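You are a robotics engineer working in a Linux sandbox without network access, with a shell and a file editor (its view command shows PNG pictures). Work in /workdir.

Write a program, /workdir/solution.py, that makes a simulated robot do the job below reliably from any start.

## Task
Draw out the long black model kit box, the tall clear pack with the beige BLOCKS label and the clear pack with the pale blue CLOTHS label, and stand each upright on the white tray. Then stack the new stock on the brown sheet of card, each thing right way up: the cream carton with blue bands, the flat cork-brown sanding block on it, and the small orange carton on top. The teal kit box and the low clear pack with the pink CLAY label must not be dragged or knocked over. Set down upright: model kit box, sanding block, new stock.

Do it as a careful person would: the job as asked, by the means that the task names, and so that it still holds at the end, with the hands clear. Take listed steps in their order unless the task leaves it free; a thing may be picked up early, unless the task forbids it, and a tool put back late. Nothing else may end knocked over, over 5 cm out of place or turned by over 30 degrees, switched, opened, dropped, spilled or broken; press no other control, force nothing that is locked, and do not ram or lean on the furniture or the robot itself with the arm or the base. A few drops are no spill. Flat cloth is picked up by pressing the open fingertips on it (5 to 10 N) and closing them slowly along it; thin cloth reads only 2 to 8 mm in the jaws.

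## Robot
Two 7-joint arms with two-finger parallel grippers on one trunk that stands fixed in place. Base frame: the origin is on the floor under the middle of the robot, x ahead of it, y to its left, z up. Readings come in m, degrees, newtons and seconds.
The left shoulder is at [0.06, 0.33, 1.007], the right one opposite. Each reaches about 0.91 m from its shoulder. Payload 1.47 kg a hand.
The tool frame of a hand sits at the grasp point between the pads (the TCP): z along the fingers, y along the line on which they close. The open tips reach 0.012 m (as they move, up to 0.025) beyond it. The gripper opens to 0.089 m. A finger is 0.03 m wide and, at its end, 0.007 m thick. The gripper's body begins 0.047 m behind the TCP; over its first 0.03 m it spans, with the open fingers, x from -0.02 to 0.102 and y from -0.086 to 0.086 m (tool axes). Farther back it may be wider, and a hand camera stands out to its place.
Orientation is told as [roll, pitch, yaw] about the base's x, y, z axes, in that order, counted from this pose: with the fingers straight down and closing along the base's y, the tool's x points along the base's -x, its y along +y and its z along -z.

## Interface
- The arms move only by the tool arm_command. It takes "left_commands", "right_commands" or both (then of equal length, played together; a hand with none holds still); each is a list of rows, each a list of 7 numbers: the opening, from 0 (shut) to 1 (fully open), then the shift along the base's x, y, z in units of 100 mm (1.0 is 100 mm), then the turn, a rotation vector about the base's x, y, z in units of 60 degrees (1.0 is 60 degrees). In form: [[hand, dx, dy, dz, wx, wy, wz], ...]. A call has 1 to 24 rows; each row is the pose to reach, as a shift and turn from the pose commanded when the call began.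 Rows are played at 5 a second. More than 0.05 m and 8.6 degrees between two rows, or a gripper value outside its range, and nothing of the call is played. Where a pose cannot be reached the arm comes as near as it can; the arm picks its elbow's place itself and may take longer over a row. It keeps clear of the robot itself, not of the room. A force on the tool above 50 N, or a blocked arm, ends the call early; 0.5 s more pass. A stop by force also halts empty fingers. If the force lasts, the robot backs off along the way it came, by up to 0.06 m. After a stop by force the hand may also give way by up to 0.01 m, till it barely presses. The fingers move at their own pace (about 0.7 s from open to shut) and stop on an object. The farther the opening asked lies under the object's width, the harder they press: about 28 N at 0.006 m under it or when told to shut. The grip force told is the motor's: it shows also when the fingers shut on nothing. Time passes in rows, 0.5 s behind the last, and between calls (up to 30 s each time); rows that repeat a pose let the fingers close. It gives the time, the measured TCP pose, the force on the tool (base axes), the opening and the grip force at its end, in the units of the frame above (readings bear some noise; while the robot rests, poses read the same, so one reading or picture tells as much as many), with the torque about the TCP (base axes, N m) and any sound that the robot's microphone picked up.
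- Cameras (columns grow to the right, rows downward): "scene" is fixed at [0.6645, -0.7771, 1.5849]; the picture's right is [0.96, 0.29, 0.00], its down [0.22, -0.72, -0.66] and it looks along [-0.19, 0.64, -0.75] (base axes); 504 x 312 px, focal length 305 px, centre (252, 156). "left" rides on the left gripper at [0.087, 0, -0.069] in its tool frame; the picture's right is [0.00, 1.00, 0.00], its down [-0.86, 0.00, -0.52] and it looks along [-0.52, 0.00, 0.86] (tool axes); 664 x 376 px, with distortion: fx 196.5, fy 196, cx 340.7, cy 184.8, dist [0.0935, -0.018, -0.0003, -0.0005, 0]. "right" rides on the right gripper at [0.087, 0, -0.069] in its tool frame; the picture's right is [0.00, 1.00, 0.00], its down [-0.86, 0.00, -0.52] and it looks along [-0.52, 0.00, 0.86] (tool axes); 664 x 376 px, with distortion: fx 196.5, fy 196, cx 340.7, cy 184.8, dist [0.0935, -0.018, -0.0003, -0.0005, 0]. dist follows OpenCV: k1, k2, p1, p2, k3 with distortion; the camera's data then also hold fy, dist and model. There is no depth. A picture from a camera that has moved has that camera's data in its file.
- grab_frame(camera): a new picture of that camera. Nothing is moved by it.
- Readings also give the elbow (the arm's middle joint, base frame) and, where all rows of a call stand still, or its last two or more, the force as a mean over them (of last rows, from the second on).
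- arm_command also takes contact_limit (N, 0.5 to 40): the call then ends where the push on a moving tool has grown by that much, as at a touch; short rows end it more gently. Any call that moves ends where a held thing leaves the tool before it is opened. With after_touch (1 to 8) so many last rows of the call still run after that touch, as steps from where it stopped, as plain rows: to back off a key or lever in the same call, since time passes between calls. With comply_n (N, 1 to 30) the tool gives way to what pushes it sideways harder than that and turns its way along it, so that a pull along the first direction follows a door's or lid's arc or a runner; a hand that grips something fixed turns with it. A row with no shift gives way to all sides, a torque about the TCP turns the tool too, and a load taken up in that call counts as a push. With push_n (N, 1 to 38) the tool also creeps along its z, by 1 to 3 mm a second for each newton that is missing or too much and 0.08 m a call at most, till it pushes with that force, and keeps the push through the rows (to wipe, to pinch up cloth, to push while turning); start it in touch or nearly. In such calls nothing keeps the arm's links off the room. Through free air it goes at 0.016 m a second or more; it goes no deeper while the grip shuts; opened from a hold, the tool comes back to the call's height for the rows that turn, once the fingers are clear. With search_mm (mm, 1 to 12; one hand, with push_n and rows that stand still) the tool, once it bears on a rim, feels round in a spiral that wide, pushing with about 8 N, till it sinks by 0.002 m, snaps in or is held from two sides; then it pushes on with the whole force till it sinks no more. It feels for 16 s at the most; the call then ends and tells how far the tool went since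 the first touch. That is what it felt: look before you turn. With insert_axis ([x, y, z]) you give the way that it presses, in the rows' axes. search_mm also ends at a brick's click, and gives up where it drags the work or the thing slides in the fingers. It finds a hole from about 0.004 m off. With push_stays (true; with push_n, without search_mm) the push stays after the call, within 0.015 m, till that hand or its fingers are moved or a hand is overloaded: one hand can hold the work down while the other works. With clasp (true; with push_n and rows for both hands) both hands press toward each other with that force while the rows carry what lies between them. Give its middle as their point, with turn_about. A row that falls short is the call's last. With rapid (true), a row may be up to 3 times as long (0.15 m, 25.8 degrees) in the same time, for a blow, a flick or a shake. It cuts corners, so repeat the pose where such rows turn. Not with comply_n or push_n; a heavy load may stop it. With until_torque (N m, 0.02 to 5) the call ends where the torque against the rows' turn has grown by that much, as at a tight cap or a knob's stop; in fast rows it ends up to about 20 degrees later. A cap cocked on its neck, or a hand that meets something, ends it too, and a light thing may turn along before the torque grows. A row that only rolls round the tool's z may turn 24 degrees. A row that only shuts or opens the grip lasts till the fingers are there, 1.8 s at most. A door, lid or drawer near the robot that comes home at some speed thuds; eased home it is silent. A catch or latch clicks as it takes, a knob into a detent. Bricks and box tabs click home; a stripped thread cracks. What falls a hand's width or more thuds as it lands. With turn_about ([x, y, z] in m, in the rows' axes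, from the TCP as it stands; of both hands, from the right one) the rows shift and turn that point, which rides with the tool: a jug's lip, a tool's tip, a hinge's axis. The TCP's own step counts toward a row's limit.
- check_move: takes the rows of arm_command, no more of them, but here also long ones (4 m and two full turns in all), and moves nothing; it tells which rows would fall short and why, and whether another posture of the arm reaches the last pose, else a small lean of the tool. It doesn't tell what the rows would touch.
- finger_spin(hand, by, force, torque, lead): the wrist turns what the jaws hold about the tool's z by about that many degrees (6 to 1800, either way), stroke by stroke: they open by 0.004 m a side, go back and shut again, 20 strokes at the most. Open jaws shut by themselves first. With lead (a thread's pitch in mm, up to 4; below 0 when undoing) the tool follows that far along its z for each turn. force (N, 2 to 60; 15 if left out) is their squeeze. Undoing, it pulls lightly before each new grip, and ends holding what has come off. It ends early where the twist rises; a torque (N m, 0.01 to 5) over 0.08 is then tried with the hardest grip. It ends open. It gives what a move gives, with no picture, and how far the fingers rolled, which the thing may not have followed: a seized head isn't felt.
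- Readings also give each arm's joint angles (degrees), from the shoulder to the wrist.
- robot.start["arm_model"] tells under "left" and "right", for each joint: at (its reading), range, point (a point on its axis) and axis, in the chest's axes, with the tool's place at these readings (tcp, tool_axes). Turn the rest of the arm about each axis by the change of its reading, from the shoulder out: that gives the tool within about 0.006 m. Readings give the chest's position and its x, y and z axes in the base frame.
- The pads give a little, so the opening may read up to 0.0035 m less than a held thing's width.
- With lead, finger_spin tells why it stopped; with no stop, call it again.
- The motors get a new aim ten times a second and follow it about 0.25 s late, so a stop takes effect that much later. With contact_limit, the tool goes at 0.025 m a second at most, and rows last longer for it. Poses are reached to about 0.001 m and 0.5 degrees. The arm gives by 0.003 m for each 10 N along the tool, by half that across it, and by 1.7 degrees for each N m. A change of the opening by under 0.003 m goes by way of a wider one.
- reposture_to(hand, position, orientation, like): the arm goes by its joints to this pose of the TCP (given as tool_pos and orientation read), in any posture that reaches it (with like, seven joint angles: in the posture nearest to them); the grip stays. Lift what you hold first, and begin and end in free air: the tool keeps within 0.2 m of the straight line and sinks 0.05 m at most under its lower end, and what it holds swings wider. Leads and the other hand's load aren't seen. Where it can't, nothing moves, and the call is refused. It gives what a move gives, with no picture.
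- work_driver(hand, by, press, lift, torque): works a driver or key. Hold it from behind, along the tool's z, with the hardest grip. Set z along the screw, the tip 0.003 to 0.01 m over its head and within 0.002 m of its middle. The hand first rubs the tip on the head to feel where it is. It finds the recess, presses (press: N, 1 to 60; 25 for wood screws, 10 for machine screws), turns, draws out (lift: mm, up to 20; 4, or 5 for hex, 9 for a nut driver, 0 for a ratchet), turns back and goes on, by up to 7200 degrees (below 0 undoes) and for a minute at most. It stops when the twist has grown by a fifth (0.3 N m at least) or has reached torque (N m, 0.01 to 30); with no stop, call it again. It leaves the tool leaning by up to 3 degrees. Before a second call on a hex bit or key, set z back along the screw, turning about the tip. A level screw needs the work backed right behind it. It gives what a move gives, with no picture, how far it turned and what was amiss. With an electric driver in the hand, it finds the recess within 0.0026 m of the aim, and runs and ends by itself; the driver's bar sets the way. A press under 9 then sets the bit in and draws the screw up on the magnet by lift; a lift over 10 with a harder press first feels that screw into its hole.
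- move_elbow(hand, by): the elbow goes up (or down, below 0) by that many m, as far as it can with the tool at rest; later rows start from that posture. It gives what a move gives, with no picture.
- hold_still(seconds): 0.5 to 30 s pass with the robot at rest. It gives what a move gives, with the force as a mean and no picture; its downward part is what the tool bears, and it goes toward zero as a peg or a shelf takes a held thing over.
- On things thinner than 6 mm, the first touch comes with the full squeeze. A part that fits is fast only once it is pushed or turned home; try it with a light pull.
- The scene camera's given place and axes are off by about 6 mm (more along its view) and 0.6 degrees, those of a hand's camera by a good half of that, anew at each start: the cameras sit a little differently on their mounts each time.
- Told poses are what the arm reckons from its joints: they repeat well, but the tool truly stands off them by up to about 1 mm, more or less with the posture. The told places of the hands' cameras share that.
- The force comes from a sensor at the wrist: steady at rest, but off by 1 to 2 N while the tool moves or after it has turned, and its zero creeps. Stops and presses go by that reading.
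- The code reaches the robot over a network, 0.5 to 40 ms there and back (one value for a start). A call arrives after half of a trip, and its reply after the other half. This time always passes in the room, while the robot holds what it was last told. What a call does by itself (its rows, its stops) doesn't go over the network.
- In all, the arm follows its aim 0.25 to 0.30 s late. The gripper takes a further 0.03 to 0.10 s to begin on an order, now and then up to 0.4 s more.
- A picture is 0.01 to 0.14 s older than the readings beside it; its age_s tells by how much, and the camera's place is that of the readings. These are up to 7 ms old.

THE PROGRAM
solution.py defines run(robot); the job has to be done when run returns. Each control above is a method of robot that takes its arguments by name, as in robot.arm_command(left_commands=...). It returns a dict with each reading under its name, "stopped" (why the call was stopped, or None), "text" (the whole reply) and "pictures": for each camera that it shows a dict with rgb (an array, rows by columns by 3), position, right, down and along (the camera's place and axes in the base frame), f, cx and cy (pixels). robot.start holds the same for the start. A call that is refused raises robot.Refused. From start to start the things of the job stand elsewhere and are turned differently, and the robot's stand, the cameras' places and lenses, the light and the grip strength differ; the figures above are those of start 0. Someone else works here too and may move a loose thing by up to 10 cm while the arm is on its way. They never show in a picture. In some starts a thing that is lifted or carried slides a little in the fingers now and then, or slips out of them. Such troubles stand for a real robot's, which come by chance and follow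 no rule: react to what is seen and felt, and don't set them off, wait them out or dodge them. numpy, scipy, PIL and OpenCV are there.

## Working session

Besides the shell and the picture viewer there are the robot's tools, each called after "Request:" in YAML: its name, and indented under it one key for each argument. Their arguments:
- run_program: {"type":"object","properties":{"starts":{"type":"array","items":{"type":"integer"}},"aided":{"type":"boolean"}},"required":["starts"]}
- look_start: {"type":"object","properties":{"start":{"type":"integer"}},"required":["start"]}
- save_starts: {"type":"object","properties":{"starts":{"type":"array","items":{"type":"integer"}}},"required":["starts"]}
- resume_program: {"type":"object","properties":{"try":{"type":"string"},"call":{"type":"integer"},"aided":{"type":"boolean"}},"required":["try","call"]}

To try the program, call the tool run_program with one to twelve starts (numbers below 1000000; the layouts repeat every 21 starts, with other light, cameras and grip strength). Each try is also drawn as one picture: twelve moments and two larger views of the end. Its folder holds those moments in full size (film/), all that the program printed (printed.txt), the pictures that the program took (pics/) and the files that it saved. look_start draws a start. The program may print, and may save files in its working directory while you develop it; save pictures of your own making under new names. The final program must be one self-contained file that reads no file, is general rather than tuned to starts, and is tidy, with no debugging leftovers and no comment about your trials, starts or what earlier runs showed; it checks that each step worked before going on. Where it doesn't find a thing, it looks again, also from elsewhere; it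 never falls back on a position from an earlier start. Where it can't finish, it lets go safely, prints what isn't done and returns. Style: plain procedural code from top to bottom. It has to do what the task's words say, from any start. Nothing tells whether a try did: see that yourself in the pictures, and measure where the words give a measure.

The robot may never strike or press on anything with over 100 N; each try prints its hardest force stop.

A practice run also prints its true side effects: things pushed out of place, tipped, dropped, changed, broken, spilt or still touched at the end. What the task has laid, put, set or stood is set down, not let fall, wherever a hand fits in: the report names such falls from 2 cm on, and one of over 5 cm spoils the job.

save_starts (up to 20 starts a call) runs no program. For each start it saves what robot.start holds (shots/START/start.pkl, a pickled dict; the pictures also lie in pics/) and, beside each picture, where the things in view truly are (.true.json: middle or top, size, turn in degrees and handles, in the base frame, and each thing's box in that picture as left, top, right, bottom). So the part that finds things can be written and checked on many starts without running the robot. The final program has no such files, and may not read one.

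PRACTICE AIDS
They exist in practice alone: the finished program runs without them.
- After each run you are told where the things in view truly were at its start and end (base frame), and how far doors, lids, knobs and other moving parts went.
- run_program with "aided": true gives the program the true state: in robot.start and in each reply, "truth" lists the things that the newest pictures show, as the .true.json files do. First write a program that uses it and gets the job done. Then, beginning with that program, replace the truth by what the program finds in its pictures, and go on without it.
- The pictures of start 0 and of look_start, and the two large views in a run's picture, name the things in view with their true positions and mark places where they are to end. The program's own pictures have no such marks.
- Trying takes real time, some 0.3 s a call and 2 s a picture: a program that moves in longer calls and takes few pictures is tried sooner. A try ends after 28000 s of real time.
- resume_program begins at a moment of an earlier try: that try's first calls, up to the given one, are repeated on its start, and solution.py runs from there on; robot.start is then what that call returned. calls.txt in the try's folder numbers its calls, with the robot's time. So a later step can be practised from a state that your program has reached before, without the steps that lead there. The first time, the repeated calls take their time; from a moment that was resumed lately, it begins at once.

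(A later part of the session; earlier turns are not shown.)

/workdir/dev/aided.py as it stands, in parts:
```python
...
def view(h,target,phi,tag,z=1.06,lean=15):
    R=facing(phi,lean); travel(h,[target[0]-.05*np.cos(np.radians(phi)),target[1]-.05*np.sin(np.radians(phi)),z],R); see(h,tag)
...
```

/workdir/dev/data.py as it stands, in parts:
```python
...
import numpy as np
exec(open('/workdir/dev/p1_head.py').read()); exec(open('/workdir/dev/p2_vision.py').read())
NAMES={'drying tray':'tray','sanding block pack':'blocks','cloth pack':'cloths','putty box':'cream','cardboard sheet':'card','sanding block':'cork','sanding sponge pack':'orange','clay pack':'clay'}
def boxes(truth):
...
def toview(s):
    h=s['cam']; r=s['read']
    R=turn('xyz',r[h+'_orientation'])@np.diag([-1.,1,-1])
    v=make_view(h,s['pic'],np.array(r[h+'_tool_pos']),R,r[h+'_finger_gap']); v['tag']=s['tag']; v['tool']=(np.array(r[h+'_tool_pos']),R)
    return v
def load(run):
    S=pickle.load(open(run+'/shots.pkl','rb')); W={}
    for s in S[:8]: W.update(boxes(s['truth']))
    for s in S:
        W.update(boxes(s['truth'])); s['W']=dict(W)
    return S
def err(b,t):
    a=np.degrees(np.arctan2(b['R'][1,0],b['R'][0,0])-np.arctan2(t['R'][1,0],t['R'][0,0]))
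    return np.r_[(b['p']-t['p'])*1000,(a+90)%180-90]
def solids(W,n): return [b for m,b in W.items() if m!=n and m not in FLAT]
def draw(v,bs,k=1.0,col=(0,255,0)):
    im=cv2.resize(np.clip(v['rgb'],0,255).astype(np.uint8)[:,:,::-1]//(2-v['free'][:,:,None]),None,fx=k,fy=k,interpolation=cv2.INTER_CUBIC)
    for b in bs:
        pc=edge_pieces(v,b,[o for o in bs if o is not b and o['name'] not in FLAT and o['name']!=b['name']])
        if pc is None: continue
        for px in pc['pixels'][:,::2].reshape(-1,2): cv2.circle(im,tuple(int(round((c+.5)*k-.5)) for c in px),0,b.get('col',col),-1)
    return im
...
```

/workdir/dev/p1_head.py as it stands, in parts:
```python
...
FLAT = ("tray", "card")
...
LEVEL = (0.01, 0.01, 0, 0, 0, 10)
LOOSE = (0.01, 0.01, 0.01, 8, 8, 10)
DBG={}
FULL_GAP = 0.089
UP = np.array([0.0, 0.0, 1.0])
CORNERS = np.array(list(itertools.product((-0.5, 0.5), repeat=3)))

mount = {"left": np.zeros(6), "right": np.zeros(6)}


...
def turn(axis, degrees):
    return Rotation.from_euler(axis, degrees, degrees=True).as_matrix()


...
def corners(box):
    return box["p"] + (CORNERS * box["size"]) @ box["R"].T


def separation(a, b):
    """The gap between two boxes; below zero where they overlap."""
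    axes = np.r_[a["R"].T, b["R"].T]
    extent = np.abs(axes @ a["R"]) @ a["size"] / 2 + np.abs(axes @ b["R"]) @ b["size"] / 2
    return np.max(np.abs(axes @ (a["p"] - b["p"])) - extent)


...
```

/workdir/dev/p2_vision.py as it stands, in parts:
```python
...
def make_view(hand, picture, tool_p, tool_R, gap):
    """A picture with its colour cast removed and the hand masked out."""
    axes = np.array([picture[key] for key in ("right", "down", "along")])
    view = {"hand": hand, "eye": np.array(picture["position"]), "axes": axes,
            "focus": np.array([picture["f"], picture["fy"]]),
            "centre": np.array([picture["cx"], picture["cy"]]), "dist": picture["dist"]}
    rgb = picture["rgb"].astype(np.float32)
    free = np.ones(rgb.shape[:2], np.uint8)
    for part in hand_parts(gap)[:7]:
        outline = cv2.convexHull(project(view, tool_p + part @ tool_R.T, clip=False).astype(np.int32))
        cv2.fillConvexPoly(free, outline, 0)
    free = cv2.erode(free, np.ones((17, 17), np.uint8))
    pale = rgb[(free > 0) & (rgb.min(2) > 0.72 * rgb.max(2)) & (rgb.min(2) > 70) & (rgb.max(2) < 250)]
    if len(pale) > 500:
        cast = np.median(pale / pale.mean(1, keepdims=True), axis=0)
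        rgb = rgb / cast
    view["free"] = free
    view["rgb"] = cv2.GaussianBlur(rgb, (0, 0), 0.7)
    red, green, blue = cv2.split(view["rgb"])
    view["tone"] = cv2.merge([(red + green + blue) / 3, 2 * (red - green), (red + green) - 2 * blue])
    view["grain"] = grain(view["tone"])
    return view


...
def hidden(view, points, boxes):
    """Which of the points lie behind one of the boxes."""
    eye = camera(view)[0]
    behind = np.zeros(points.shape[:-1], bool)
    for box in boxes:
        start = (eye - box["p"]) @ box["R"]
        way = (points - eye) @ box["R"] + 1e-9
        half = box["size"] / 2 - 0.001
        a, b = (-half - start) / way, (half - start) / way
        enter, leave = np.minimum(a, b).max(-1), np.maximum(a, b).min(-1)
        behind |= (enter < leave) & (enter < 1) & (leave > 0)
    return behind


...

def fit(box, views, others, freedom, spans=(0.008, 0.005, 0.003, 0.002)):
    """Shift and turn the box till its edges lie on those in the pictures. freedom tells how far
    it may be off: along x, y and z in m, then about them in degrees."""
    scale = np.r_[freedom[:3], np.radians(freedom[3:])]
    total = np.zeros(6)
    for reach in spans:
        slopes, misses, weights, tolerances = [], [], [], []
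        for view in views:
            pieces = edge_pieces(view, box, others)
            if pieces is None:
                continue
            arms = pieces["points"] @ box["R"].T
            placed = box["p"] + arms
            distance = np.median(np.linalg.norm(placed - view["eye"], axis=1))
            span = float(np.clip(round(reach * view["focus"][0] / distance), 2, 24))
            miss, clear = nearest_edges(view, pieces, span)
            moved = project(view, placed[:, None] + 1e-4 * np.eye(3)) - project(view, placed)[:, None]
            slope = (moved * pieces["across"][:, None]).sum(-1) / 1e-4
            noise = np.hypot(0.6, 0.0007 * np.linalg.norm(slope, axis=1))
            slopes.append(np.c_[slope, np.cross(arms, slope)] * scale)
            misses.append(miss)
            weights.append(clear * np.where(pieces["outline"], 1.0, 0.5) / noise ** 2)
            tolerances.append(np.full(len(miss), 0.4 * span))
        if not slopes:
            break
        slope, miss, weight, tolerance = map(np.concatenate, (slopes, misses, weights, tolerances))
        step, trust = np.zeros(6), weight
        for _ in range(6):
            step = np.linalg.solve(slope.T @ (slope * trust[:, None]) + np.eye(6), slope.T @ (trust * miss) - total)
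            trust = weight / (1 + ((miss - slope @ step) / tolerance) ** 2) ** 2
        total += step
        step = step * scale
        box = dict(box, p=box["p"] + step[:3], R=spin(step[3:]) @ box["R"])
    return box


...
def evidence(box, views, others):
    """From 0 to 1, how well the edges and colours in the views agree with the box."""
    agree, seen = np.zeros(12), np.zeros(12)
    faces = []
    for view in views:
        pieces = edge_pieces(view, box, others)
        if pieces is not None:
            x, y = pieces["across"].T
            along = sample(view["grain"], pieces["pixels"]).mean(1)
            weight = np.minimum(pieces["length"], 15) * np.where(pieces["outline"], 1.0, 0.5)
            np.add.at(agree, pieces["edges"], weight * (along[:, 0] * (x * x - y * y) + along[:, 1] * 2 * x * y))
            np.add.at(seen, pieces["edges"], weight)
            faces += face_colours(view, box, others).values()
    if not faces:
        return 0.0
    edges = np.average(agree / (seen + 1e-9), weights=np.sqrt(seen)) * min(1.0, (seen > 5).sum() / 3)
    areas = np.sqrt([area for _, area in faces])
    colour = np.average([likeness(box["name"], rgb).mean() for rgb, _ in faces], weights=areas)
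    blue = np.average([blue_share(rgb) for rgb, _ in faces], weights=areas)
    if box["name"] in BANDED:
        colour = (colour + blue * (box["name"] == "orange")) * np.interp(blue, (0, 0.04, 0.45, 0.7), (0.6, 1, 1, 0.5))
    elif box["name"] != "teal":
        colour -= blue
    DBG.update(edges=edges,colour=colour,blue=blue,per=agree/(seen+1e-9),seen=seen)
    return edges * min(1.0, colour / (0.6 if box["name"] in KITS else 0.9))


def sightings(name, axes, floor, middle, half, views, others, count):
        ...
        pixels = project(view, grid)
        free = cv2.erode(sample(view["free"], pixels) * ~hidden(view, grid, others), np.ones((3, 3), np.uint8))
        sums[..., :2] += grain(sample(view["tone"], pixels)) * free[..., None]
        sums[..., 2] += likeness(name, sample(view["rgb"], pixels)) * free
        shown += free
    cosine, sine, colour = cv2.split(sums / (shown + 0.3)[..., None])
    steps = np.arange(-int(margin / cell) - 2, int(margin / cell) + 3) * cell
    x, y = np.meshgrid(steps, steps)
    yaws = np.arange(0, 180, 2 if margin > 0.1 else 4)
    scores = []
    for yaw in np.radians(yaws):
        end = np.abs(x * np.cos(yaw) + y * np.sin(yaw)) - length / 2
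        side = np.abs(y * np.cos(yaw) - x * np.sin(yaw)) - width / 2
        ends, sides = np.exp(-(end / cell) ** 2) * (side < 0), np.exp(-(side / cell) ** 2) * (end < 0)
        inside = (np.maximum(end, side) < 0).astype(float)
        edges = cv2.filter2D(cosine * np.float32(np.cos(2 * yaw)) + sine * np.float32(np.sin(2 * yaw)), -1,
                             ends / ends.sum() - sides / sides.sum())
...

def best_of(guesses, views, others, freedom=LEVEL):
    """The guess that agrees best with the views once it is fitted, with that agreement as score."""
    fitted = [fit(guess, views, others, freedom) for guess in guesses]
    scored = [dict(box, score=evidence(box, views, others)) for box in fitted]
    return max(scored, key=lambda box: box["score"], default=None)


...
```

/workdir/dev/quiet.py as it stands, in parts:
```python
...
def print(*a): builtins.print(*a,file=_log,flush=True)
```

View /workdir/start0/pics/000_scene.png

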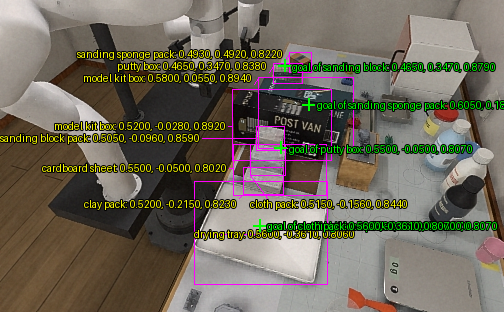

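```bash
cd /workdir && ls runs/005_start19 runs/005_start19/film; cat dev/list.py; cat dev/t1.py; cat dev/tone.py; sed -n 1,200p runs/005_start19/log.txt | cut -c1-200
```

```text
runs/005_start19:
calls.txt
film
film.png
log.txt
pics
printed.txt
shots.pkl
solution.py

runs/005_start19/film:
00_0s.png
01_20s.png
02_39s.png
03_50s.png
04_67s.png
05_83s.png
06_101s.png
07_121s.png
08_148s.png
09_168s.png
10_199s.png
11_230s.png
import json,pickle
import numpy as np
def truth(s):
    out={}
    for c in ['scene','left','right']:
        for t in json.load(open(f'/workdir/shots/{s}/pics/000_{c}.true.json'))['things']:
            out[(t['name'],tuple(t['centre']))]=t
    return list(out.values())
if __name__=='__main__':
    T={s:truth(s) for s in range(23)}
    names=sorted({t['name'] for s in T for t in T[s]})
    for n in names:
        print(n)
        for s in T:
            for t in T[s]:
                if t['name']==n: print(' ',s,*t['centre'],'|',*t['size'],'|',t['yaw'],t['tilt'],*t['foot_top_z'])
def job():
    h='left'; n='cork'; o=W[n]
    S[h]=0.55
    R=facing(90,-5); p=o['p']+[0,.008,0]
    travel(h,[p[0],p[1],.875],R); tell(h,'pre')
    move(h,[p[0],p[1],.845],R,step=.003,contact_limit=3); tell(h,'touch')
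    q=pose(h)[0]
    move(h,q,R,push_n=6); tell(h,'push')
    move(h,pose(h)[0]+[0,.05,0],R,step=.005,push_n=6); tell(h,'drag')
    move(h,pose(h)[0]+[0,0,.05],R)
    for n in('orange','carton','cork'):
        p,R,gap=plan(h,n); S[h]=gap/.089
        travel(h,[p[0],p[1],.93],R,.95); move(h,p,R,step=.005,contact_limit=6); tell(h,'at')
        w=SIZE[n][1]
        for d in(0,.002,.003,.004,.005):
            move(h,p,R,grip=(w+.004)/.089)
            move(h,p,R,grip=(w-d)/.089); r=S['last']; print(n,d,r['left_finger_gap'],r['left_finger_force'])
        move(h,p,R,grip=gap/.089)
exec(open('/workdir/dev/data.py').read())
M=pickle.load(open('/workdir/dev/mounts_true.pkl','rb')); E={}; F={}; X=[]
rng=np.random.default_rng(0)
for run in M:
    S=load(run); mount.update(M[run])
    W=S[0]['W']; vs=[toview(s) for s in S[4:8]]
    for k in range(3): X.append(err(fit(dict(W['tray'],p=W['tray']['p']+np.r_[rng.normal(size=2)*.003,0]),vs,solids(W,'tray'),LEVEL),W['tray']))
    for s in S:
        t=s['tag'].split()
        if t[0] in('pre','at','placed','find','over'):
            n=t[1].replace('carton','cream'); W=s['W']; v=toview(s)
            if t[0]=='over': n={'cream':'card','cork':'cream','orange':'cork'}.get(n,'tray')
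            b=best_of([W[n]],[v],solids(W,n)); E.setdefault(s['tag'],[]).append(b['score'])
            for k in range(8):
                a=rng.uniform(0,6.3); g=dict(W[n],p=W[n]['p']+rng.uniform(.02,.08)*np.array([np.cos(a),np.sin(a),0]))
                b=best_of([g],[v],solids(W,n))
                if np.abs(err(b,W[n])).max()>8: F.setdefault(s['tag'],[]).append(b['score'])
print('tray',np.std(X,0),np.abs(X).max(0))
for n in sorted(E): print(n.ljust(16),np.percentile(E[n],[0,20,50,100]),np.percentile(F[n],[50,90,100]))
at 33.3 [0.357, 0.0719, 0.9448] [0.1, -0.1, -179.9] F [0.1, 0.0, -0.1] [0.01, 0.01, 0.01] gap 0.089 0.1
shut 34.8 [0.3571, 0.0722, 0.9456] [0.0, -0.1, -179.9] F [-0.5, -0.5, 2.3] [0.01, -0.06, -0.03] gap 0.0752 20.7
   T mv black [0.469, 0.071, 0.903] 0.0 1
lift 37.5 [0.3568, 0.0711, 0.9593] [0.0, -0.4, -179.9] F [0.1, 0.0, -3.5] [0.0, 0.38, 0.0] gap 0.0752 20.1
   T mv black [0.47, 0.072, 0.894] 0.0 1
   T mv black [0.374, 0.071, 0.893] 0.0 0
drawn 41.4 [0.262, 0.0714, 0.9478] [0.2, -0.3, 179.9] F [-0.4, -0.2, -1.4] [0.04, -0.11, -0.05] gap 0.0752 20.7
stopped stopped in row 3 (right hand): the force on the tool changed by as much as was asked; the commanded pose now lies on the row's line, as far along as the tool got
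drawn 42.6 [0.262, 0.072, 0.9457] [0.2, -0.4, 179.9] F [0.4, 0.0, 0.0] [0.04, -0.12, -0.02] gap 0.0752 21.2
at 50.1 [0.3571, 0.0714, 0.9446] [0.1, 0.0, 179.9] F [0.0, 0.1, -0.2] [0.0, 0.0, 0.0] gap 0.089 0.0
shut 51.5 [0.3572, 0.0713, 0.9451] [0.1, 0.0, 179.9] F [-0.1, 0.1, 0.3] [-0.02, 0.01, 0.02] gap 0.0755 21.0
   T mv black [0.375, 0.071, 0.912] 0.0 0
lifted 53.8 [0.3569, 0.0706, 0.9649] [0.1, -0.1, 179.9] F [0.1, 0.3, -3.4] [-0.04, 0.06, 0.01] gap 0.0752 20.3
   T mv black [0.375, 0.072, 1.037] 0.0 0
up 55.6 [0.3573, 0.0719, 1.0899] [0.1, -0.2, 179.9] F [0.4, 0.3, -3.4] [-0.01, 0.1, 0.0] gap 0.0752 20.2
   T mv black [0.51, -0.323, 1.036] 0.0 0
over 59.7 [0.4923, -0.3231, 1.0902] [0.1, -0.1, 179.9] F [0.0, 0.0, -3.4] [0.0, 0.06, 0.0] gap 0.0752 19.4
   T mv black [0.51, -0.323, 0.921] 0.0 0
near 61.3 [0.4916, -0.323, 0.9743] [-0.2, 0.2, 179.9] F [0.0, 0.1, -3.3] [-0.01, 0.08, -0.01] gap 0.0752 19.8
   T mv black [0.51, -0.322, 0.892] 0.0 0
stopped stopped in row 12 (right hand): the force on the tool changed by as much as was asked; the commanded pose now lies on the row's line, as far along as the tool got
down 64.2 [0.4924, -0.3226, 0.9458] [-0.1, 0.1, 179.9] F [0.5, 0.0, -1.6] [-0.05, 0.29, -0.01] gap 0.0752 19.7
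open 65.2 [0.4924, -0.3226, 0.9462] [-0.1, 0.1, 179.9] F [-0.3, -0.2, -0.2] [0.02, -0.05, 0.0] gap 0.089 0.1
plan blocks [ 0.592 -0.049  0.884] (0.073, np.float64(0.05294808778416836), np.float64(0.052), 0, 0)
at 76.0 [0.5922, -0.0492, 0.8824] [-0.2, 0.1, -180.0] F [0.0, -0.3, 0.1] [0.05, -0.01, 0.0] gap 0.073 0.0
shut 77.8 [0.5923, -0.0492, 0.8829] [-0.3, 0.1, -180.0] F [0.1, -0.2, 0.0] [0.02, 0.0, -0.01] gap 0.0547 20.6
   T mv blocks [0.592, -0.049, 0.879] 0.0 0
lifted 80.0 [0.5919, -0.049, 0.9031] [-0.2, 0.1, -180.0] F [0.2, -0.1, -1.3] [0.03, 0.02, 0.0] gap 0.0547 21.2
   T mv blocks [0.592, -0.049, 0.98] 0.0 0
up 81.6 [0.5923, -0.0487, 1.0033] [-0.2, 0.0, -179.9] F [0.1, -0.4, -1.4] [0.06, 0.0, 0.0] gap 0.0547 20.9
   T mv blocks [0.58, -0.193, 0.981] 0.0 0
over 83.4 [0.5802, -0.193, 1.0044] [-0.3, 0.2, -180.0] F [-0.1, -0.1, -1.1] [0.02, -0.01, -0.01] gap 0.0547 20.9
   T mv blocks [0.58, -0.193, 0.889] 0.0 0
near 84.8 [0.5805, -0.1932, 0.9126] [0.2, 0.2, -180.0] F [0.1, -0.1, -0.5] [0.01, 0.0, 0.0] gap 0.0547 20.7
   T mv blocks [0.581, -0.193, 0.859] 0.0 0
stopped stopped in row 12 (right hand): the force on the tool changed by as much as was asked; the commanded pose now lies on the row's line, as far along as the tool got
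down 87.8 [0.5814, -0.1934, 0.8828] [-0.2, 0.0, -179.9] F [0.5, 0.1, 0.1] [0.06, -0.05, 0.0] gap 0.0547 20.6
open 88.8 [0.5807, -0.1935, 0.8828] [0.0, -0.5, -179.9] F [0.0, 0.0, -0.2] [0.01, 0.01, 0.0] gap 0.0733 0.1
plan cloths [ 0.465 -0.056  0.871] (0.078, np.float64(0.007285714285714246), np.float64(0.03371428571428571), 0, 0)
at 99.5 [0.4648, -0.0561, 0.8704] [0.2, 0.2, -179.9] F [-0.1, -0.1, 0.1] [0.0, -0.02, 0.0] gap 0.0784 0.0
shut 101.0 [0.4647, -0.0561, 0.8706] [0.2, 0.2, -179.9] F [0.1, 0.0, -0.1] [-0.01, 0.0, 0.01] gap 0.0602 20.6
   T mv cloths [0.466, -0.056, 0.864] 0.0 0
lifted 103.3 [0.465, -0.0559, 0.8908] [0.2, 0.2, -179.9] F [0.1, -0.1, -1.2] [0.0, 0.01, 0.01] gap 0.0602 21.4
   T mv cloths [0.465, -0.056, 0.989] 0.0 0
up 104.9 [0.4645, -0.0563, 1.0156] [0.2, 0.2, -179.9] F [0.0, -0.1, -1.3] [0.01, 0.0, 0.0] gap 0.0602 21.3
   T mv cloths [0.45, -0.194, 0.989] 0.0 0
over 106.7 [0.4495, -0.1935, 1.0151] [-0.1, -0.2, -179.7] F [0.1, 0.0, -1.3] [-0.01, 0.01, 0.0] gap 0.0602 20.9
   T mv cloths [0.451, -0.193, 0.873] 0.0 0
near 108.2 [0.4508, -0.1929, 0.8997] [-0.2, 0.1, 179.8] F [0.0, -0.1, -1.0] [0.01, 0.0, 0.0] gap 0.0602 20.9
   T mv cloths [0.45, -0.194, 0.844] 0.0 0
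stopped stopped in row 12 (right hand): the force on the tool changed by as much as was asked; the commanded pose now lies on the row's line, as far along as the tool got
down 111.2 [0.4498, -0.1935, 0.8706] [-0.2, 0.1, 179.8] F [0.1, 0.1, -0.2] [-0.03, -0.04, 0.01] gap 0.0602 20.6
open 112.2 [0.4499, -0.1936, 0.8707] [-0.2, 0.1, 179.8] F [0.0, 0.0, 0.0] [0.0, 0.02, 0.0] gap 0.0774 0.1
plan carton [0.481 0.531 0.842] (0.08800000000000001, np.float64(0.08550707384899338), np.float64(0.052), 0, 0)
at 129.7 [0.4805, 0.5304, 0.8414] [0.0, -0.4, -172.9] F [0.1, 0.3, -0.2] [-0.05, 0.01, 0.0] gap 0.089 0.1
shut 131.4 [0.4804, 0.531, 0.8424] [0.0, -0.3, -172.9] F [0.4, -0.2, -0.3] [0.01, 0.05, -0.01] gap 0.0688 20.8
   T mv carton [0.481, 0.531, 0.852] -173.0 0
lifted 133.7 [0.4804, 0.5304, 0.8617] [0.0, -0.3, -172.9] F [0.2, -0.1, -1.5] [0.01, 0.03, 0.0] gap 0.0685 20.8
   T mv carton [0.48, 0.532, 0.838] -173.0 0
   extra {'heard': 'thud'}
stopped stopped in row 9 (left hand): the held thing left the tool; the commanded pose is now the measured one
up 136.4 [0.4808, 0.5317, 1.0629] [0.2, -0.2, -172.8] F [0.4, -0.2, -0.2] [0.03, 0.05, 0.0] gap 0.0 17.0
LOST carton
lost 137.6 [0.4808, 0.5316, 1.0627] [0.2, -0.3, -172.8] F [0.3, -0.2, -0.4] [0.03, 0.05, 0.0] gap 0.0 16.4
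plan carton [0.48  0.532 0.842] (0.08800000000000001, np.float64(0.08663061778732942), np.float64(0.052), 0, 0)
at 148.1 [0.48, 0.5322, 0.8425] [0.0, -0.2, -172.9] F [0.1, -0.5, -0.2] [0.07, 0.01, 0.0] gap 0.089 0.1
shut 149.8 [0.4801, 0.5322, 0.8428] [0.0, -0.2, -172.9] F [-0.3, -0.1, 0.0] [0.04, -0.11, -0.01] gap 0.0685 20.9
lifted 152.7 [0.4803, 0.5321, 0.8629] [-0.1, -0.1, -172.9] F [-0.6, -0.2, 0.1] [-0.03, -0.04, 0.01] gap 0.0688 20.5
   T mv carton [0.48, 0.532, 1.038] -173.0 0
up 154.9 [0.4799, 0.5322, 1.0628] [-0.1, -0.1, -172.9] F [0.3, 0.0, -0.9] [-0.01, 0.04, -0.01] gap 0.0688 20.2
   T mv carton [0.48, 0.005, 1.037] 180.0 0
over 159.9 [0.4798, 0.0047, 1.062] [0.0, 0.0, -179.8] F [0.0, -0.1, -1.0] [0.01, -0.01, 0.0] gap 0.0688 20.2
   T mv carton [0.481, 0.006, 0.852] 179.0 0
near 162.1 [0.4809, 0.006, 0.8774] [0.3, 0.1, 179.8] F [-0.1, 0.0, -0.9] [0.0, -0.03, -0.01] gap 0.0688 20.1
   T mv carton [0.481, 0.006, 0.842] 179.0 0
stopped stopped in row 6 (left hand): the force on the tool changed by as much as was asked; the commanded pose now lies on the row's line, as far along as the tool got
down 163.8 [0.4805, 0.0062, 0.8672] [0.2, 0.0, 179.7] F [0.1, 0.2, 0.4] [0.05, 0.05, 0.0] gap 0.0688 20.9
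open 164.8 [0.4805, 0.0062, 0.8672] [0.2, 0.0, 179.7] F [0.0, 0.0, 0.2] [0.0, 0.0, 0.0] gap 0.088 0.1
plan cork [0.516 0.332 0.827] (0.08, np.float64(0.05566560775141131), np.float64(0.023), 0, 0)
at 178.8 [0.5158, 0.3323, 0.8269] [0.3, 0.3, 150.1] F [0.0, 0.2, 0.1] [-0.03, 0.0, 0.0] gap 0.08 0.1
shut 180.5 [0.5158, 0.3322, 0.8271] [0.2, 0.1, 150.2] F [-0.2, 0.3, 0.4] [-0.04, -0.04, 0.0] gap 0.0621 20.7
   T mv cork [0.516, 0.332, 0.835] 150.0 0
lifted 182.8 [0.5156, 0.3318, 0.8465] [0.2, 0.1, 150.2] F [0.1, 0.3, -0.4] [-0.04, 0.01, -0.01] gap 0.0621 21.1
   T mv cork [0.516, 0.331, 1.035] 150.0 0
up 185.2 [0.5159, 0.3316, 1.047] [0.2, 0.0, 150.1] F [0.2, 0.1, -0.5] [-0.02, 0.02, -0.01] gap 0.0621 21.0
   T mv cork [0.481, 0.006, 1.036] 180.0 1
over 188.5 [0.4811, 0.0058, 1.0477] [-0.1, 0.1, 179.8] F [0.2, 0.1, -0.1] [-0.02, 0.02, 0.0] gap 0.0621 21.1
   T mv cork [0.481, 0.008, 0.92] -180.0 0
near 190.1 [0.4803, 0.0076, 0.9372] [-0.1, 0.0, -179.7] F [0.0, 0.3, 0.1] [-0.04, 0.01, 0.0] gap 0.0621 20.8
   T mv cork [0.481, 0.005, 0.895] -180.0 0
stopped stopped in row 11 (left hand): the force on the tool changed by as much as was asked; the commanded pose now lies on the row's line, as far along as the tool got
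down 192.9 [0.4806, 0.0056, 0.9127] [0.1, 0.3, -179.8] F [0.3, -0.2, 0.6] [-0.04, -0.03, 0.01] gap 0.0621 21.5
open 193.9 [0.4806, 0.0058, 0.9119] [0.3, -0.1, -179.8] F [0.1, 0.0, 0.2] [0.0, 0.02, 0.01] gap 0.08 0.0
plan orange [0.39  0.283 0.828] (0.075, np.float64(0.026250789089147936), np.float64(0.038), 0, 0)
at 207.8 [0.3901, 0.2837, 0.8279] [-0.3, -0.1, -83.0] F [0.1, 0.1, 0.2] [-0.01, -0.01, 0.0] gap 0.0752 0.0
shut 209.5 [0.3899, 0.2838, 0.8276] [-0.4, -0.1, -82.9] F [-0.1, -0.3, 0.0] [0.05, -0.01, 0.0] gap 0.0557 21.0
   T mv orange [0.39, 0.283, 0.843] 97.0 0
lifted 211.8 [0.3899, 0.2835, 0.8478] [-0.4, -0.1, -82.9] F [0.1, 0.0, -0.5] [0.0, 0.01, 0.0] gap 0.0557 20.5
   T mv orange [0.39, 0.283, 1.043] 97.0 0
up 214.2 [0.3895, 0.2841, 1.0481] [-0.3, -0.1, -82.9] F [0.3, -0.3, -0.3] [0.04, 0.04, 0.0] gap 0.0557 20.8
   T mv orange [0.481, 0.005, 1.043] 0.0 1
over 217.4 [0.4822, 0.005, 1.0487] [0.2, 0.1, 179.8] F [-0.1, -0.8, 0.0] [0.12, -0.03, 0.0] gap 0.0557 20.7
   T mv orange [0.481, 0.005, 0.963] 0.0 1
near 218.8 [0.4824, 0.005, 0.9678] [0.3, 0.0, 180.0] F [-0.5, -0.8, 0.2] [0.11, -0.08, 0.0] gap 0.0557 21.1
   T mv orange [0.481, 0.004, 0.932] 0.0 0
stopped stopped in row 13 (left hand): the force on the tool changed by as much as was asked; the commanded pose now lies on the row's line, as far along as the tool got
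down 221.9 [0.482, 0.0043, 0.9377] [-0.3, -0.1, 180.0] F [0.0, 0.0, 1.8] [0.06, -0.01, 0.01] gap 0.0557 20.8
open 222.9 [0.4816, 0.0047, 0.9375] [-0.3, -0.1, 180.0] F [-0.2, -0.4, 0.0] [0.06, -0.03, 0.0] gap 0.0749 0.0
real 379.320871591568
```

```bash
cd /workdir && cat > dev/layouts.py <<'EOF'
exec(open('/workdir/dev/data.py').read())
import json
def layout(s):
    W={}
    for c in ['scene','left','right']:
        W.update(boxes(json.load(open(f'/workdir/shots/{s}/pics/000_{c}.true.json'))['things']))
    return W
def yawof(b): return np.degrees(np.arctan2(b['R'][1,0],b['R'][0,0]))
if __name__=='__main__':
  for s in range(21):
    W=layout(s)
    print(s,' '.join(f"{n[:4]}({W[n]['p'][0]:.3f},{W[n]['p'][1]:.3f},{(yawof(W[n])+90)%180-90:.0f})" if n in W else n+'-' for n in('card','tray','black','blocks','cloths','clay','cream','cork','orange')))
EOF
python dev/layouts.py
```

```text
0 card(0.550,-0.050,0) tray(0.560,-0.361,0) blac(0.520,-0.028,0) bloc(0.505,-0.096,0) clot(0.515,-0.156,0) clay(0.520,-0.215,0) crea(0.465,0.347,14) cork(0.605,0.182,67) oran(0.493,0.492,-33)
1 card(0.550,0.000,0) tray(0.560,-0.311,0) blac(0.520,0.022,0) bloc(0.484,-0.080,-19) clot(0.612,-0.083,-90) clay(0.520,-0.166,0) crea(0.545,0.290,-89) cork(0.643,0.267,-88) oran(0.506,0.495,78)
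2 card(0.500,-0.050,0) tray(0.510,-0.361,0) blac(0.470,-0.028,0) bloc(0.455,-0.096,0) clot(0.465,-0.156,0) clay(0.470,-0.215,0) crea(0.532,0.433,-67) cork(0.544,0.175,8) oran(0.420,0.235,-61)
3 card(0.550,0.000,0) tray(0.560,-0.311,0) blac(0.520,0.022,0) bloc(0.505,-0.046,0) clot(0.515,-0.106,0) clay(0.520,-0.165,0) crea(0.572,0.265,-22) cork(0.627,0.402,80) oran(0.441,0.385,-56)
4 card(0.500,0.000,0) tray(0.510,-0.311,0) blac(0.470,0.022,0) bloc(0.455,-0.046,0) clot(0.577,-0.080,6) clay(0.470,-0.164,1) crea(0.540,0.230,-19) cork(0.557,0.406,49) oran(0.483,0.572,86)
5 card(0.500,-0.050,0) tray(0.510,-0.361,0) blac(0.470,-0.028,0) bloc(0.455,-0.096,0) clot(0.465,-0.156,0) clay(0.470,-0.215,0) crea(0.463,0.446,45) cork(0.576,0.336,1) oran(0.465,0.218,-79)
6 card(0.550,0.050,0) tray(0.560,-0.261,0) blac(0.520,0.072,0) bloc(0.505,0.004,0) clot(0.515,-0.056,0) clay(0.520,-0.115,0) crea(0.617,0.262,-10) cork(0.617,0.432,35) oran(0.578,0.572,-8)
7 card(0.600,-0.050,0) tray(0.610,-0.361,0) blac(0.570,-0.028,0) bloc(0.692,-0.155,-44) clot(0.565,-0.156,0) clay(0.570,-0.216,0) crea(0.480,0.214,87) cork(0.618,0.207,-13) oran(0.564,0.465,-20)
8 card(0.500,-0.050,0) tray(0.510,-0.361,0) blac(0.470,-0.028,0) bloc(0.455,-0.096,0) clot(0.465,-0.156,0) clay(0.470,-0.215,0) crea(0.377,0.210,85) cork(0.554,0.189,-10) oran(0.432,0.406,-65)
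9 card(0.550,-0.050,0) tray(0.560,-0.361,0) blac(0.520,-0.028,0) bloc(0.505,-0.096,0) clot(0.515,-0.156,0) clay(0.520,-0.215,0) crea(0.461,0.197,-40) cork(0.628,0.191,-82) oran(0.514,0.403,33)
10 card(0.500,0.000,0) tray(0.510,-0.311,0) blac(0.470,0.022,0) bloc(0.455,-0.046,0) clot(0.465,-0.106,0) clay(0.470,-0.165,0) crea(0.437,0.280,-58) cork(0.558,0.241,-84) oran(0.463,0.434,57)
11 card(0.600,-0.050,0) tray(0.610,-0.361,0) blac(0.570,-0.028,0) bloc(0.555,-0.096,0) clot(0.565,-0.156,0) clay(0.570,-0.215,0) crea(0.537,0.184,11) cork(0.684,0.274,67) oran(0.590,0.469,31)
12 card(0.550,0.000,0) tray(0.560,-0.311,0) blac(0.520,0.022,0) bloc(0.505,-0.046,0) clot(0.515,-0.106,0) clay(0.520,-0.165,0) crea(0.492,0.284,-5) cork(0.624,0.375,-55) oran(0.504,0.447,-53)
13 card(0.500,-0.050,0) tray(0.510,-0.361,0) blac(0.470,-0.028,0) bloc(0.455,-0.096,0) clot(0.465,-0.156,0) clay(0.470,-0.215,0) crea(0.399,0.196,78) cork(0.570,0.283,3) oran(0.420,0.499,-46)
14 card(0.600,0.050,0) tray(0.610,-0.261,0) blac(0.570,0.072,0) bloc(0.555,0.004,0) clot(0.565,-0.056,0) clay(0.570,-0.115,0) crea(0.525,0.511,-11) cork(0.670,0.256,-5) oran(0.664,0.627,-22)
15 card(0.500,0.000,0) tray(0.510,-0.311,0) blac(0.470,0.022,0) bloc(0.455,-0.046,0) clot(0.465,-0.106,0) clay(0.470,-0.165,0) crea(0.465,0.392,8) cork(0.563,0.213,15) oran(0.443,0.484,13)
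16 card(0.550,0.000,0) tray(0.560,-0.311,0) blac(0.520,0.022,0) bloc(0.653,-0.095,79) clot(0.472,-0.073,11) clay(0.520,-0.166,0) crea(0.448,0.354,33) cork(0.617,0.311,58) oran(0.431,0.545,-59)
17 card(0.550,0.000,0) tray(0.560,-0.311,0) blac(0.520,0.022,0) bloc(0.505,-0.046,0) clot(0.515,-0.106,0) clay(0.520,-0.165,0) crea(0.532,0.257,85) cork(0.638,0.230,-67) oran(0.472,0.523,31)
18 card(0.600,0.000,0) tray(0.610,-0.311,0) blac(0.570,0.022,0) bloc(0.555,-0.046,0) clot(0.565,-0.106,0) clay(0.570,-0.165,0) crea(0.487,0.254,-9) cork(0.672,0.379,21) oran(0.486,0.401,61)
19 card(0.500,0.050,0) tray(0.510,-0.261,0) blac(0.470,0.072,0) bloc(0.592,-0.049,0) clot(0.465,-0.056,0) clay(0.470,-0.118,0) crea(0.481,0.531,7) cork(0.516,0.332,-30) oran(0.390,0.283,-83)
20 card(0.550,-0.050,0) tray(0.560,-0.361,0) blac(0.520,-0.028,0) bloc(0.505,-0.096,0) clot(0.515,-0.156,0) clay(0.520,-0.215,0) crea(0.613,0.342,34) cork(0.610,0.190,49) oran(0.562,0.524,80)
```

```bash
cd /workdir && grep -hE "^(orange|carton|cork|drag|push|touch)" runs/006_start*/log.txt | cut -c1-150; python - <<'EOF'
import pickle
s=pickle.load(open('shots/0/start.pkl','rb'))
for j in s['arm_model']['left']['joints'] if 'joints' in s['arm_model']['left'] else s['arm_model']['left'].items(): print(j)
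print([k for k in s])
import numpy as np
P=np.array([[*pickle.load(open(f'shots/{i}/start.pkl','rb'))['left_tool_pos'],*pickle.load(open(f'shots/{i}/start.pkl','rb'))['right_tool_pos']] for i in range(40)])
print(P.min(0),P.max(0))
EOF
cat runs/005_start19/calls.txt | head -8 | cut -c1-200
```

```text
touch 12.7 [0.6694, 0.2632, 0.8534] [-0.1, -5.1, -90.1] F [0.4, 0.3, 0.5] [0.0, 0.04, 0.0] gap 0.0489 0.1
push 13.4 [0.6695, 0.2632, 0.8533] [-0.1, -5.1, -90.1] F [-0.5, 0.1, 3.4] [0.04, 0.11, 0.01] gap 0.0491 1.1
drag 16.0 [0.6707, 0.3126, 0.8528] [0.2, -4.6, -90.2] F [0.1, -1.3, 7.9] [0.08, 0.15, -0.01] gap 0.0497 1.3
orange 0 0.0567 0.1
orange 0.002 0.0567 4.3
orange 0.003 0.0564 8.2
orange 0.004 0.0564 10.2
orange 0.005 0.0559 13.3
carton 0 0.0705 0.2
carton 0.002 0.0691 7.3
carton 0.003 0.0691 9.5
carton 0.004 0.0691 10.5
carton 0.005 0.0689 15.6
cork 0 0.0624 0.6
cork 0.002 0.0621 7.7
cork 0.003 0.0621 10.5
cork 0.004 0.0624 12.9
cork 0.005 0.0621 18.3
touch 12.6 [0.5443, 0.1828, 0.8537] [0.0, -5.3, -90.1] F [-0.2, 0.1, 0.4] [0.01, -0.03, 0.0] gap 0.0488 0.0
push 13.4 [0.5439, 0.1828, 0.8536] [-0.1, -4.7, -90.1] F [-0.7, 0.4, 3.7] [0.08, -0.09, 0.04] gap 0.0491 0.3
drag 16.1 [0.5449, 0.2319, 0.8539] [0.3, -5.2, -89.9] F [0.6, -1.1, 7.4] [0.07, -0.02, -0.04] gap 0.0491 1.0
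orange 0 0.0568 0.1
orange 0.002 0.0568 3.0
orange 0.003 0.0564 6.9
orange 0.004 0.0564 8.4
orange 0.005 0.0564 9.9
carton 0 0.07 0.7
carton 0.002 0.0695 4.2
carton 0.003 0.0692 6.5
carton 0.004 0.0692 10.2
carton 0.005 0.0689 12.7
cork 0 0.0621 0.9
cork 0.002 0.0621 3.4
cork 0.003 0.0621 8.7
cork 0.004 0.0621 10.8
cork 0.005 0.0621 13.2
touch 12.9 [0.6706, 0.2636, 0.8544] [0.2, -4.9, -90.0] F [-0.3, -0.1, 0.5] [0.03, 0.02, 0.0] gap 0.0488 0.5
push 13.7 [0.6705, 0.2635, 0.8543] [-0.1, -5.1, -90.0] F [-0.5, -0.3, 3.9] [0.09, -0.05, 0.03] gap 0.0488 0.4
drag 16.2 [0.6708, 0.3133, 0.8541] [0.0, -4.9, -90.0] F [-0.9, -1.1, 6.9] [0.08, 0.08, 0.0] gap 0.0492 1.0
orange 0 0.0568 0.2
orange 0.002 0.0568 3.9
orange 0.003 0.0564 5.2
orange 0.004 0.0564 6.9
orange 0.005 0.056 10.6
carton 0 0.0704 0.3
carton 0.002 0.0696 5.0
carton 0.003 0.0696 5.8
carton 0.004 0.0696 8.2
carton 0.005 0.0692 11.0
cork 0 0.062 0.4
cork 0.002 0.062 5.0
cork 0.003 0.062 7.9
cork 0.004 0.062 11.1
cork 0.005 0.062 13.5
('at', [59.23, -22.91, -21.08, 120.62, -8.14, 80.98, -139.07])
('range', [[-175.0, 175.0], [-116.0, 118.0], [-175.0, 175.0], [-3.0, 181.0], [-175.0, 175.0], [-95.0, 178.0], [-175.0, 175.0]])
('point', [[0.06, 0.33, 0.0], [0.06, 0.33, 0.0], [0.0016, 0.428, 0.2699], [0.041, 0.3989, 0.289], [0.3127, 0.1776, 0.3111], [0.3127, 0.1776, 0.3111], [0.3701, 0.1277, 0.2141]])
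('axis', [[0.0, 0.0, -1.0], [0.8592, 0.5116, 0.0], [0.1992, -0.3345, -0.9211], [0.6322, 0.7621, -0.14], [-0.7458, 0.6475, 0.1565], [0.6555, 0.7552, -0.0002], [0.0, 0.0003, 1.0]])
('slides', [False, False, False, False, False, False, False])
('tcp', [0.3701, 0.1277, 0.0643])
('tool_axes', [[-1.0, 0.0006, 0.0], [0.0006, 1.0, -0.0003], [0.0, -0.0003, -1.0]])
['stopped', 'text', 't', 'left_tool_pos', 'left_orientation', 'left_ft_force', 'left_ft_torque', 'left_finger_gap', 'left_finger_force', 'left_joint angles', 'left_elbow', 'right_tool_pos', 'right_orientation', 'right_ft_force', 'right_ft_torque', 'right_finger_gap', 'right_finger_force', 'right_joint angles', 'right_elbow', 'chest position', 'chest axes', 'pictures', 'arm_model']
[ 0.3332  0.1268  1.0357  0.3512 -0.231   1.0383] [ 0.5076  0.3196  1.1417  0.4605 -0.0479  1.1429]
1 0.8 s arm_command
2 4.3 s arm_command
3 4.4 s grab_frame
4 7.6 s arm_command
5 7.7 s grab_frame
6 9.4 s arm_command
7 9.4 s grab_frame
8 12.8 s arm_command
```

```bash
cd /workdir && cp -r dev dev_old1 && python - <<'EOF'
import re
p=open('dev/p1_head.py').read()
p=p.replace('''LOOSE = (0.01, 0.01, 0.01, 8, 8, 10)
DBG={}
FULL_GAP = 0.089
''','''SURE = 0.55
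DOUBTFUL = 0.4

SUPPORT = {"black": "tray", "blocks": "tray", "cloths": "tray", "cream": "card", "cork": "cream", "orange": "cork"}
SPOT = {"black": (0.0, -0.065), "blocks": (0.07, 0.06), "cloths": (-0.07, 0.06), "cream": (-0.035, -0.035)}
SHEET = 0.004
RIM = 0.008

SHOULDER = {"left": np.array([0.06, 0.33, 1.007]), "right": np.array([0.06, -0.33, 1.007])}
PARK = {"left": (0.38, 0.42, 1.13), "right": (0.35, -0.5, 1.13)}
LOOKOUTS = {
    "left": ((0.45, 0.38, 1.15, -90, 15), (0.5, 0.25, 1.12, 0, 20),
             (0.5, 0.48, 1.12, 0, 20), (0.55, 0.38, 1.12, 90, 5)),
    "right": ((0.5, -0.25, 1.15, 90, 15), (0.5, -0.02, 1.18, 0, 20),
              (0.5, -0.3, 1.12, 0, 20), (0.55, -0.15, 1.12, -90, 5)),
}
ZONE = {"teal": 0.05, "black": 0.05, "blocks": -0.1, "cloths": -0.1, "clay": -0.1,
        "cream": 0.4, "cork": 0.4, "orange": 0.4, "tray": -0.3, "card": 0.0}
FREE_HEIGHT = 1.06
REACH = 0.625
TWIST = 135
FULL_GAP = 0.089
PATIENCE = 8

''')
p=p.replace('''mount = {"left": np.zeros(6), "right": np.zeros(6)}
''','''reading = {}
opening = {}
mount = {}
world = {}
load = {}
set_down = set()
''')
p=p.replace('''def separation(a, b):
    """The gap between two boxes; below zero where they overlap."""
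    axes = np.r_[a["R"].T, b["R"].T]
    extent = np.abs(axes @ a["R"]) @ a["size"] / 2 + np.abs(axes @ b["R"]) @ b["size"] / 2
    return np.max(np.abs(axes @ (a["p"] - b["p"])) - extent)
''','''def top(box):
    return corners(box)[:, 2].max()


def bottom(box):
    return corners(box)[:, 2].min()


def solids(but=None):
    return [box for name, box in world.items() if name != but and name not in FLAT]


def separation(a, b):
    """The gap between two boxes; below zero where they overlap."""
    axes = np.r_[a["R"].T, b["R"].T]
    extent = np.abs(axes @ a["R"]) @ a["size"] / 2 + np.abs(axes @ b["R"]) @ b["size"] / 2
    return np.max(np.abs(axes @ (a["p"] - b["p"])) - extent)


def room(parts, R, places, boxes):
    """For each place of the tool, the least gap between these parts of it and the boxes."""
    least = np.ones(len(places))
    tool_axes = np.c_[R, R @ turn("x", 45)]
    for box in boxes:
        axes = np.c_[box["R"], tool_axes]
        spans, shift = corners(box) @ axes, places @ axes
        low, high = spans.min(0) - shift, spans.max(0) - shift
        for part in parts:
            own = part @ R.T @ axes
            least = np.minimum(least, np.maximum(own.min(0) - high, low - own.max(0)).max(1))
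    return least
''')
open('dev/p1_head.py','w').write(p)
v=open('dev/p2_vision.py').read()
v=v.replace('''    DBG.update(edges=edges,colour=colour,blue=blue,per=agree/(seen+1e-9),seen=seen)
''','')
v=v.replace('''def fit(box, views, others, freedom, spans=(0.008, 0.005, 0.003, 0.002)):
    """Shift and turn the box till its edges lie on those in the pictures. freedom tells how far
    it may be off: along x, y and z in m, then about them in degrees."""
    scale = np.r_[freedom[:3], np.radians(freedom[3:])]
''','''def fit(box, views, others, freedom=LEVEL, axes=np.eye(3), spans=(0.008, 0.005, 0.003, 0.002)):
    """Shift and turn the box till its edges lie on those in the pictures. freedom tells how far
    it may be off: along the three axes, then about them."""
    scale = np.kron(np.eye(2), axes) * np.r_[freedom[:3], np.radians(freedom[3:])]
''')
v=v.replace("np.cross(arms, slope)] * scale)","np.cross(arms, slope)] @ scale)").replace("step = step * scale","step = scale @ step")
v=v.replace('''"dist": picture["dist"]}''','''"dist": picture["dist"], "held": []}''')
v=v.replace('''    """Which of the points lie behind one of the boxes."""''','''    """Which of the points lie behind one of the boxes or behind what the hand held."""''').replace('''    for box in boxes:
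        start = (eye''','''    for box in boxes + view["held"]:
        start = (eye''')
v=v.replace('''def best_of(guesses, views, others, freedom=LEVEL):''','''def best_of(guesses, views, others, **how):''').replace("fit(guess, views, others, freedom) for","fit(guess, views, others, **how) for")
v=v.replace("yaws = np.arange(0, 180, 2 if margin > 0.1 else 4)","yaws = np.arange(-88, 92, 2 if margin > 0.1 else 4)")
open('dev/p2_vision.py','w').write(v)
d=open('dev/data.py').read()
d=d.replace("def solids(W,n)","def sol(W,n)").replace("NAMES=","mount.update(left=np.zeros(6),right=np.zeros(6))\nNAMES=",1)
open('dev/data.py','w').write(d)
EOF
cat > dev/tcheck.py <<'EOF'
exec(open('/workdir/dev/data.py').read())
M=pickle.load(open('/workdir/dev/mounts_true.pkl','rb'))
for run in M:
    S=load(run); mount.update(M[run])
    C=[s for s in S if s['tag']=='check']
    if len(C)<3: continue
    W=C[-1]['W']; out=[]
    for n in('black','blocks','cloths','tray','clay','teal','card','cream','cork','orange'):
        vs=[toview(s) for s in (C[:1] if n in('black','blocks','cloths','tray') else C[1:])]
        b=best_of([W[n]],vs,sol(W,n)); out.append(f"{n} {b['score']:.2f} {np.abs(err(b,W[n])).max():.0f}")
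    print(run[-8:],*out)
    if run.endswith('start0'):
        ims=[draw(toview(s),[],1.0) for s in C]+[draw(toview([s for s in S if s['tag']=='survey'][6]),[],1.0)]
        cv2.imwrite('/workdir/v/check.png',np.vstack([np.hstack(ims[:2]),np.hstack(ims[2:])]))
EOF
python dev/tcheck.py
```

```text
4_start0 black 0.83 1 blocks 0.77 0 cloths 0.71 1 tray 0.43 1 clay 0.86 0 teal 0.83 1 card 0.97 1 cream 0.15 1 cork 0.84 1 orange 0.77 1
5_start1 black 0.87 2 blocks 0.79 0 cloths 0.74 1 tray 0.32 0 clay 0.87 0 teal 0.66 1 card 0.91 1 cream 0.21 1 cork 0.83 1 orange 0.79 1
_start11 black 0.83 1 blocks 0.81 1 cloths 0.73 1 tray 0.33 0 clay 0.78 1 teal 0.62 3 card 0.90 2 cream 0.04 2 cork 0.83 1 orange 0.80 1
_start14 black 0.84 1 blocks 0.77 1 cloths 0.74 0 tray 0.29 0 clay 0.86 1 teal 0.73 0 card 0.96 0 cream 0.97 1 cork 0.00 0 orange 0.00 0
_start16 black 0.86 0 blocks 0.83 1 cloths 0.73 1 tray 0.28 2 clay 0.85 1 teal 0.78 2 card 0.97 1 cream 0.00 1 cork 0.87 2 orange 0.84 1
_start19 black 0.84 0 blocks 0.79 1 cloths 0.74 1 tray 0.44 2 clay 0.84 1 teal 0.85 1 card 0.97 1 cream 0.00 2 cork 0.85 1 orange 0.77 1
5_start2 black 0.82 0 blocks 0.83 1 cloths 0.74 1 tray 0.29 0 clay 0.84 1 teal 0.80 0 card 0.96 0 cream 0.95 1 cork 0.00 0 orange 0.00 0
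5_start4 black 0.82 1 blocks 0.83 1 cloths 0.75 1 tray 0.33 0 clay 0.86 1 teal 0.75 2 card 0.94 2 cream 0.05 2 cork 0.85 1 orange 0.76 1
5_start8 black 0.80 2 blocks 0.81 1 cloths 0.74 1 tray 0.27 1 clay 0.88 0 teal 0.73 2 card 0.97 1 cream 0.00 1 cork 0.85 1 orange 0.80 1
```

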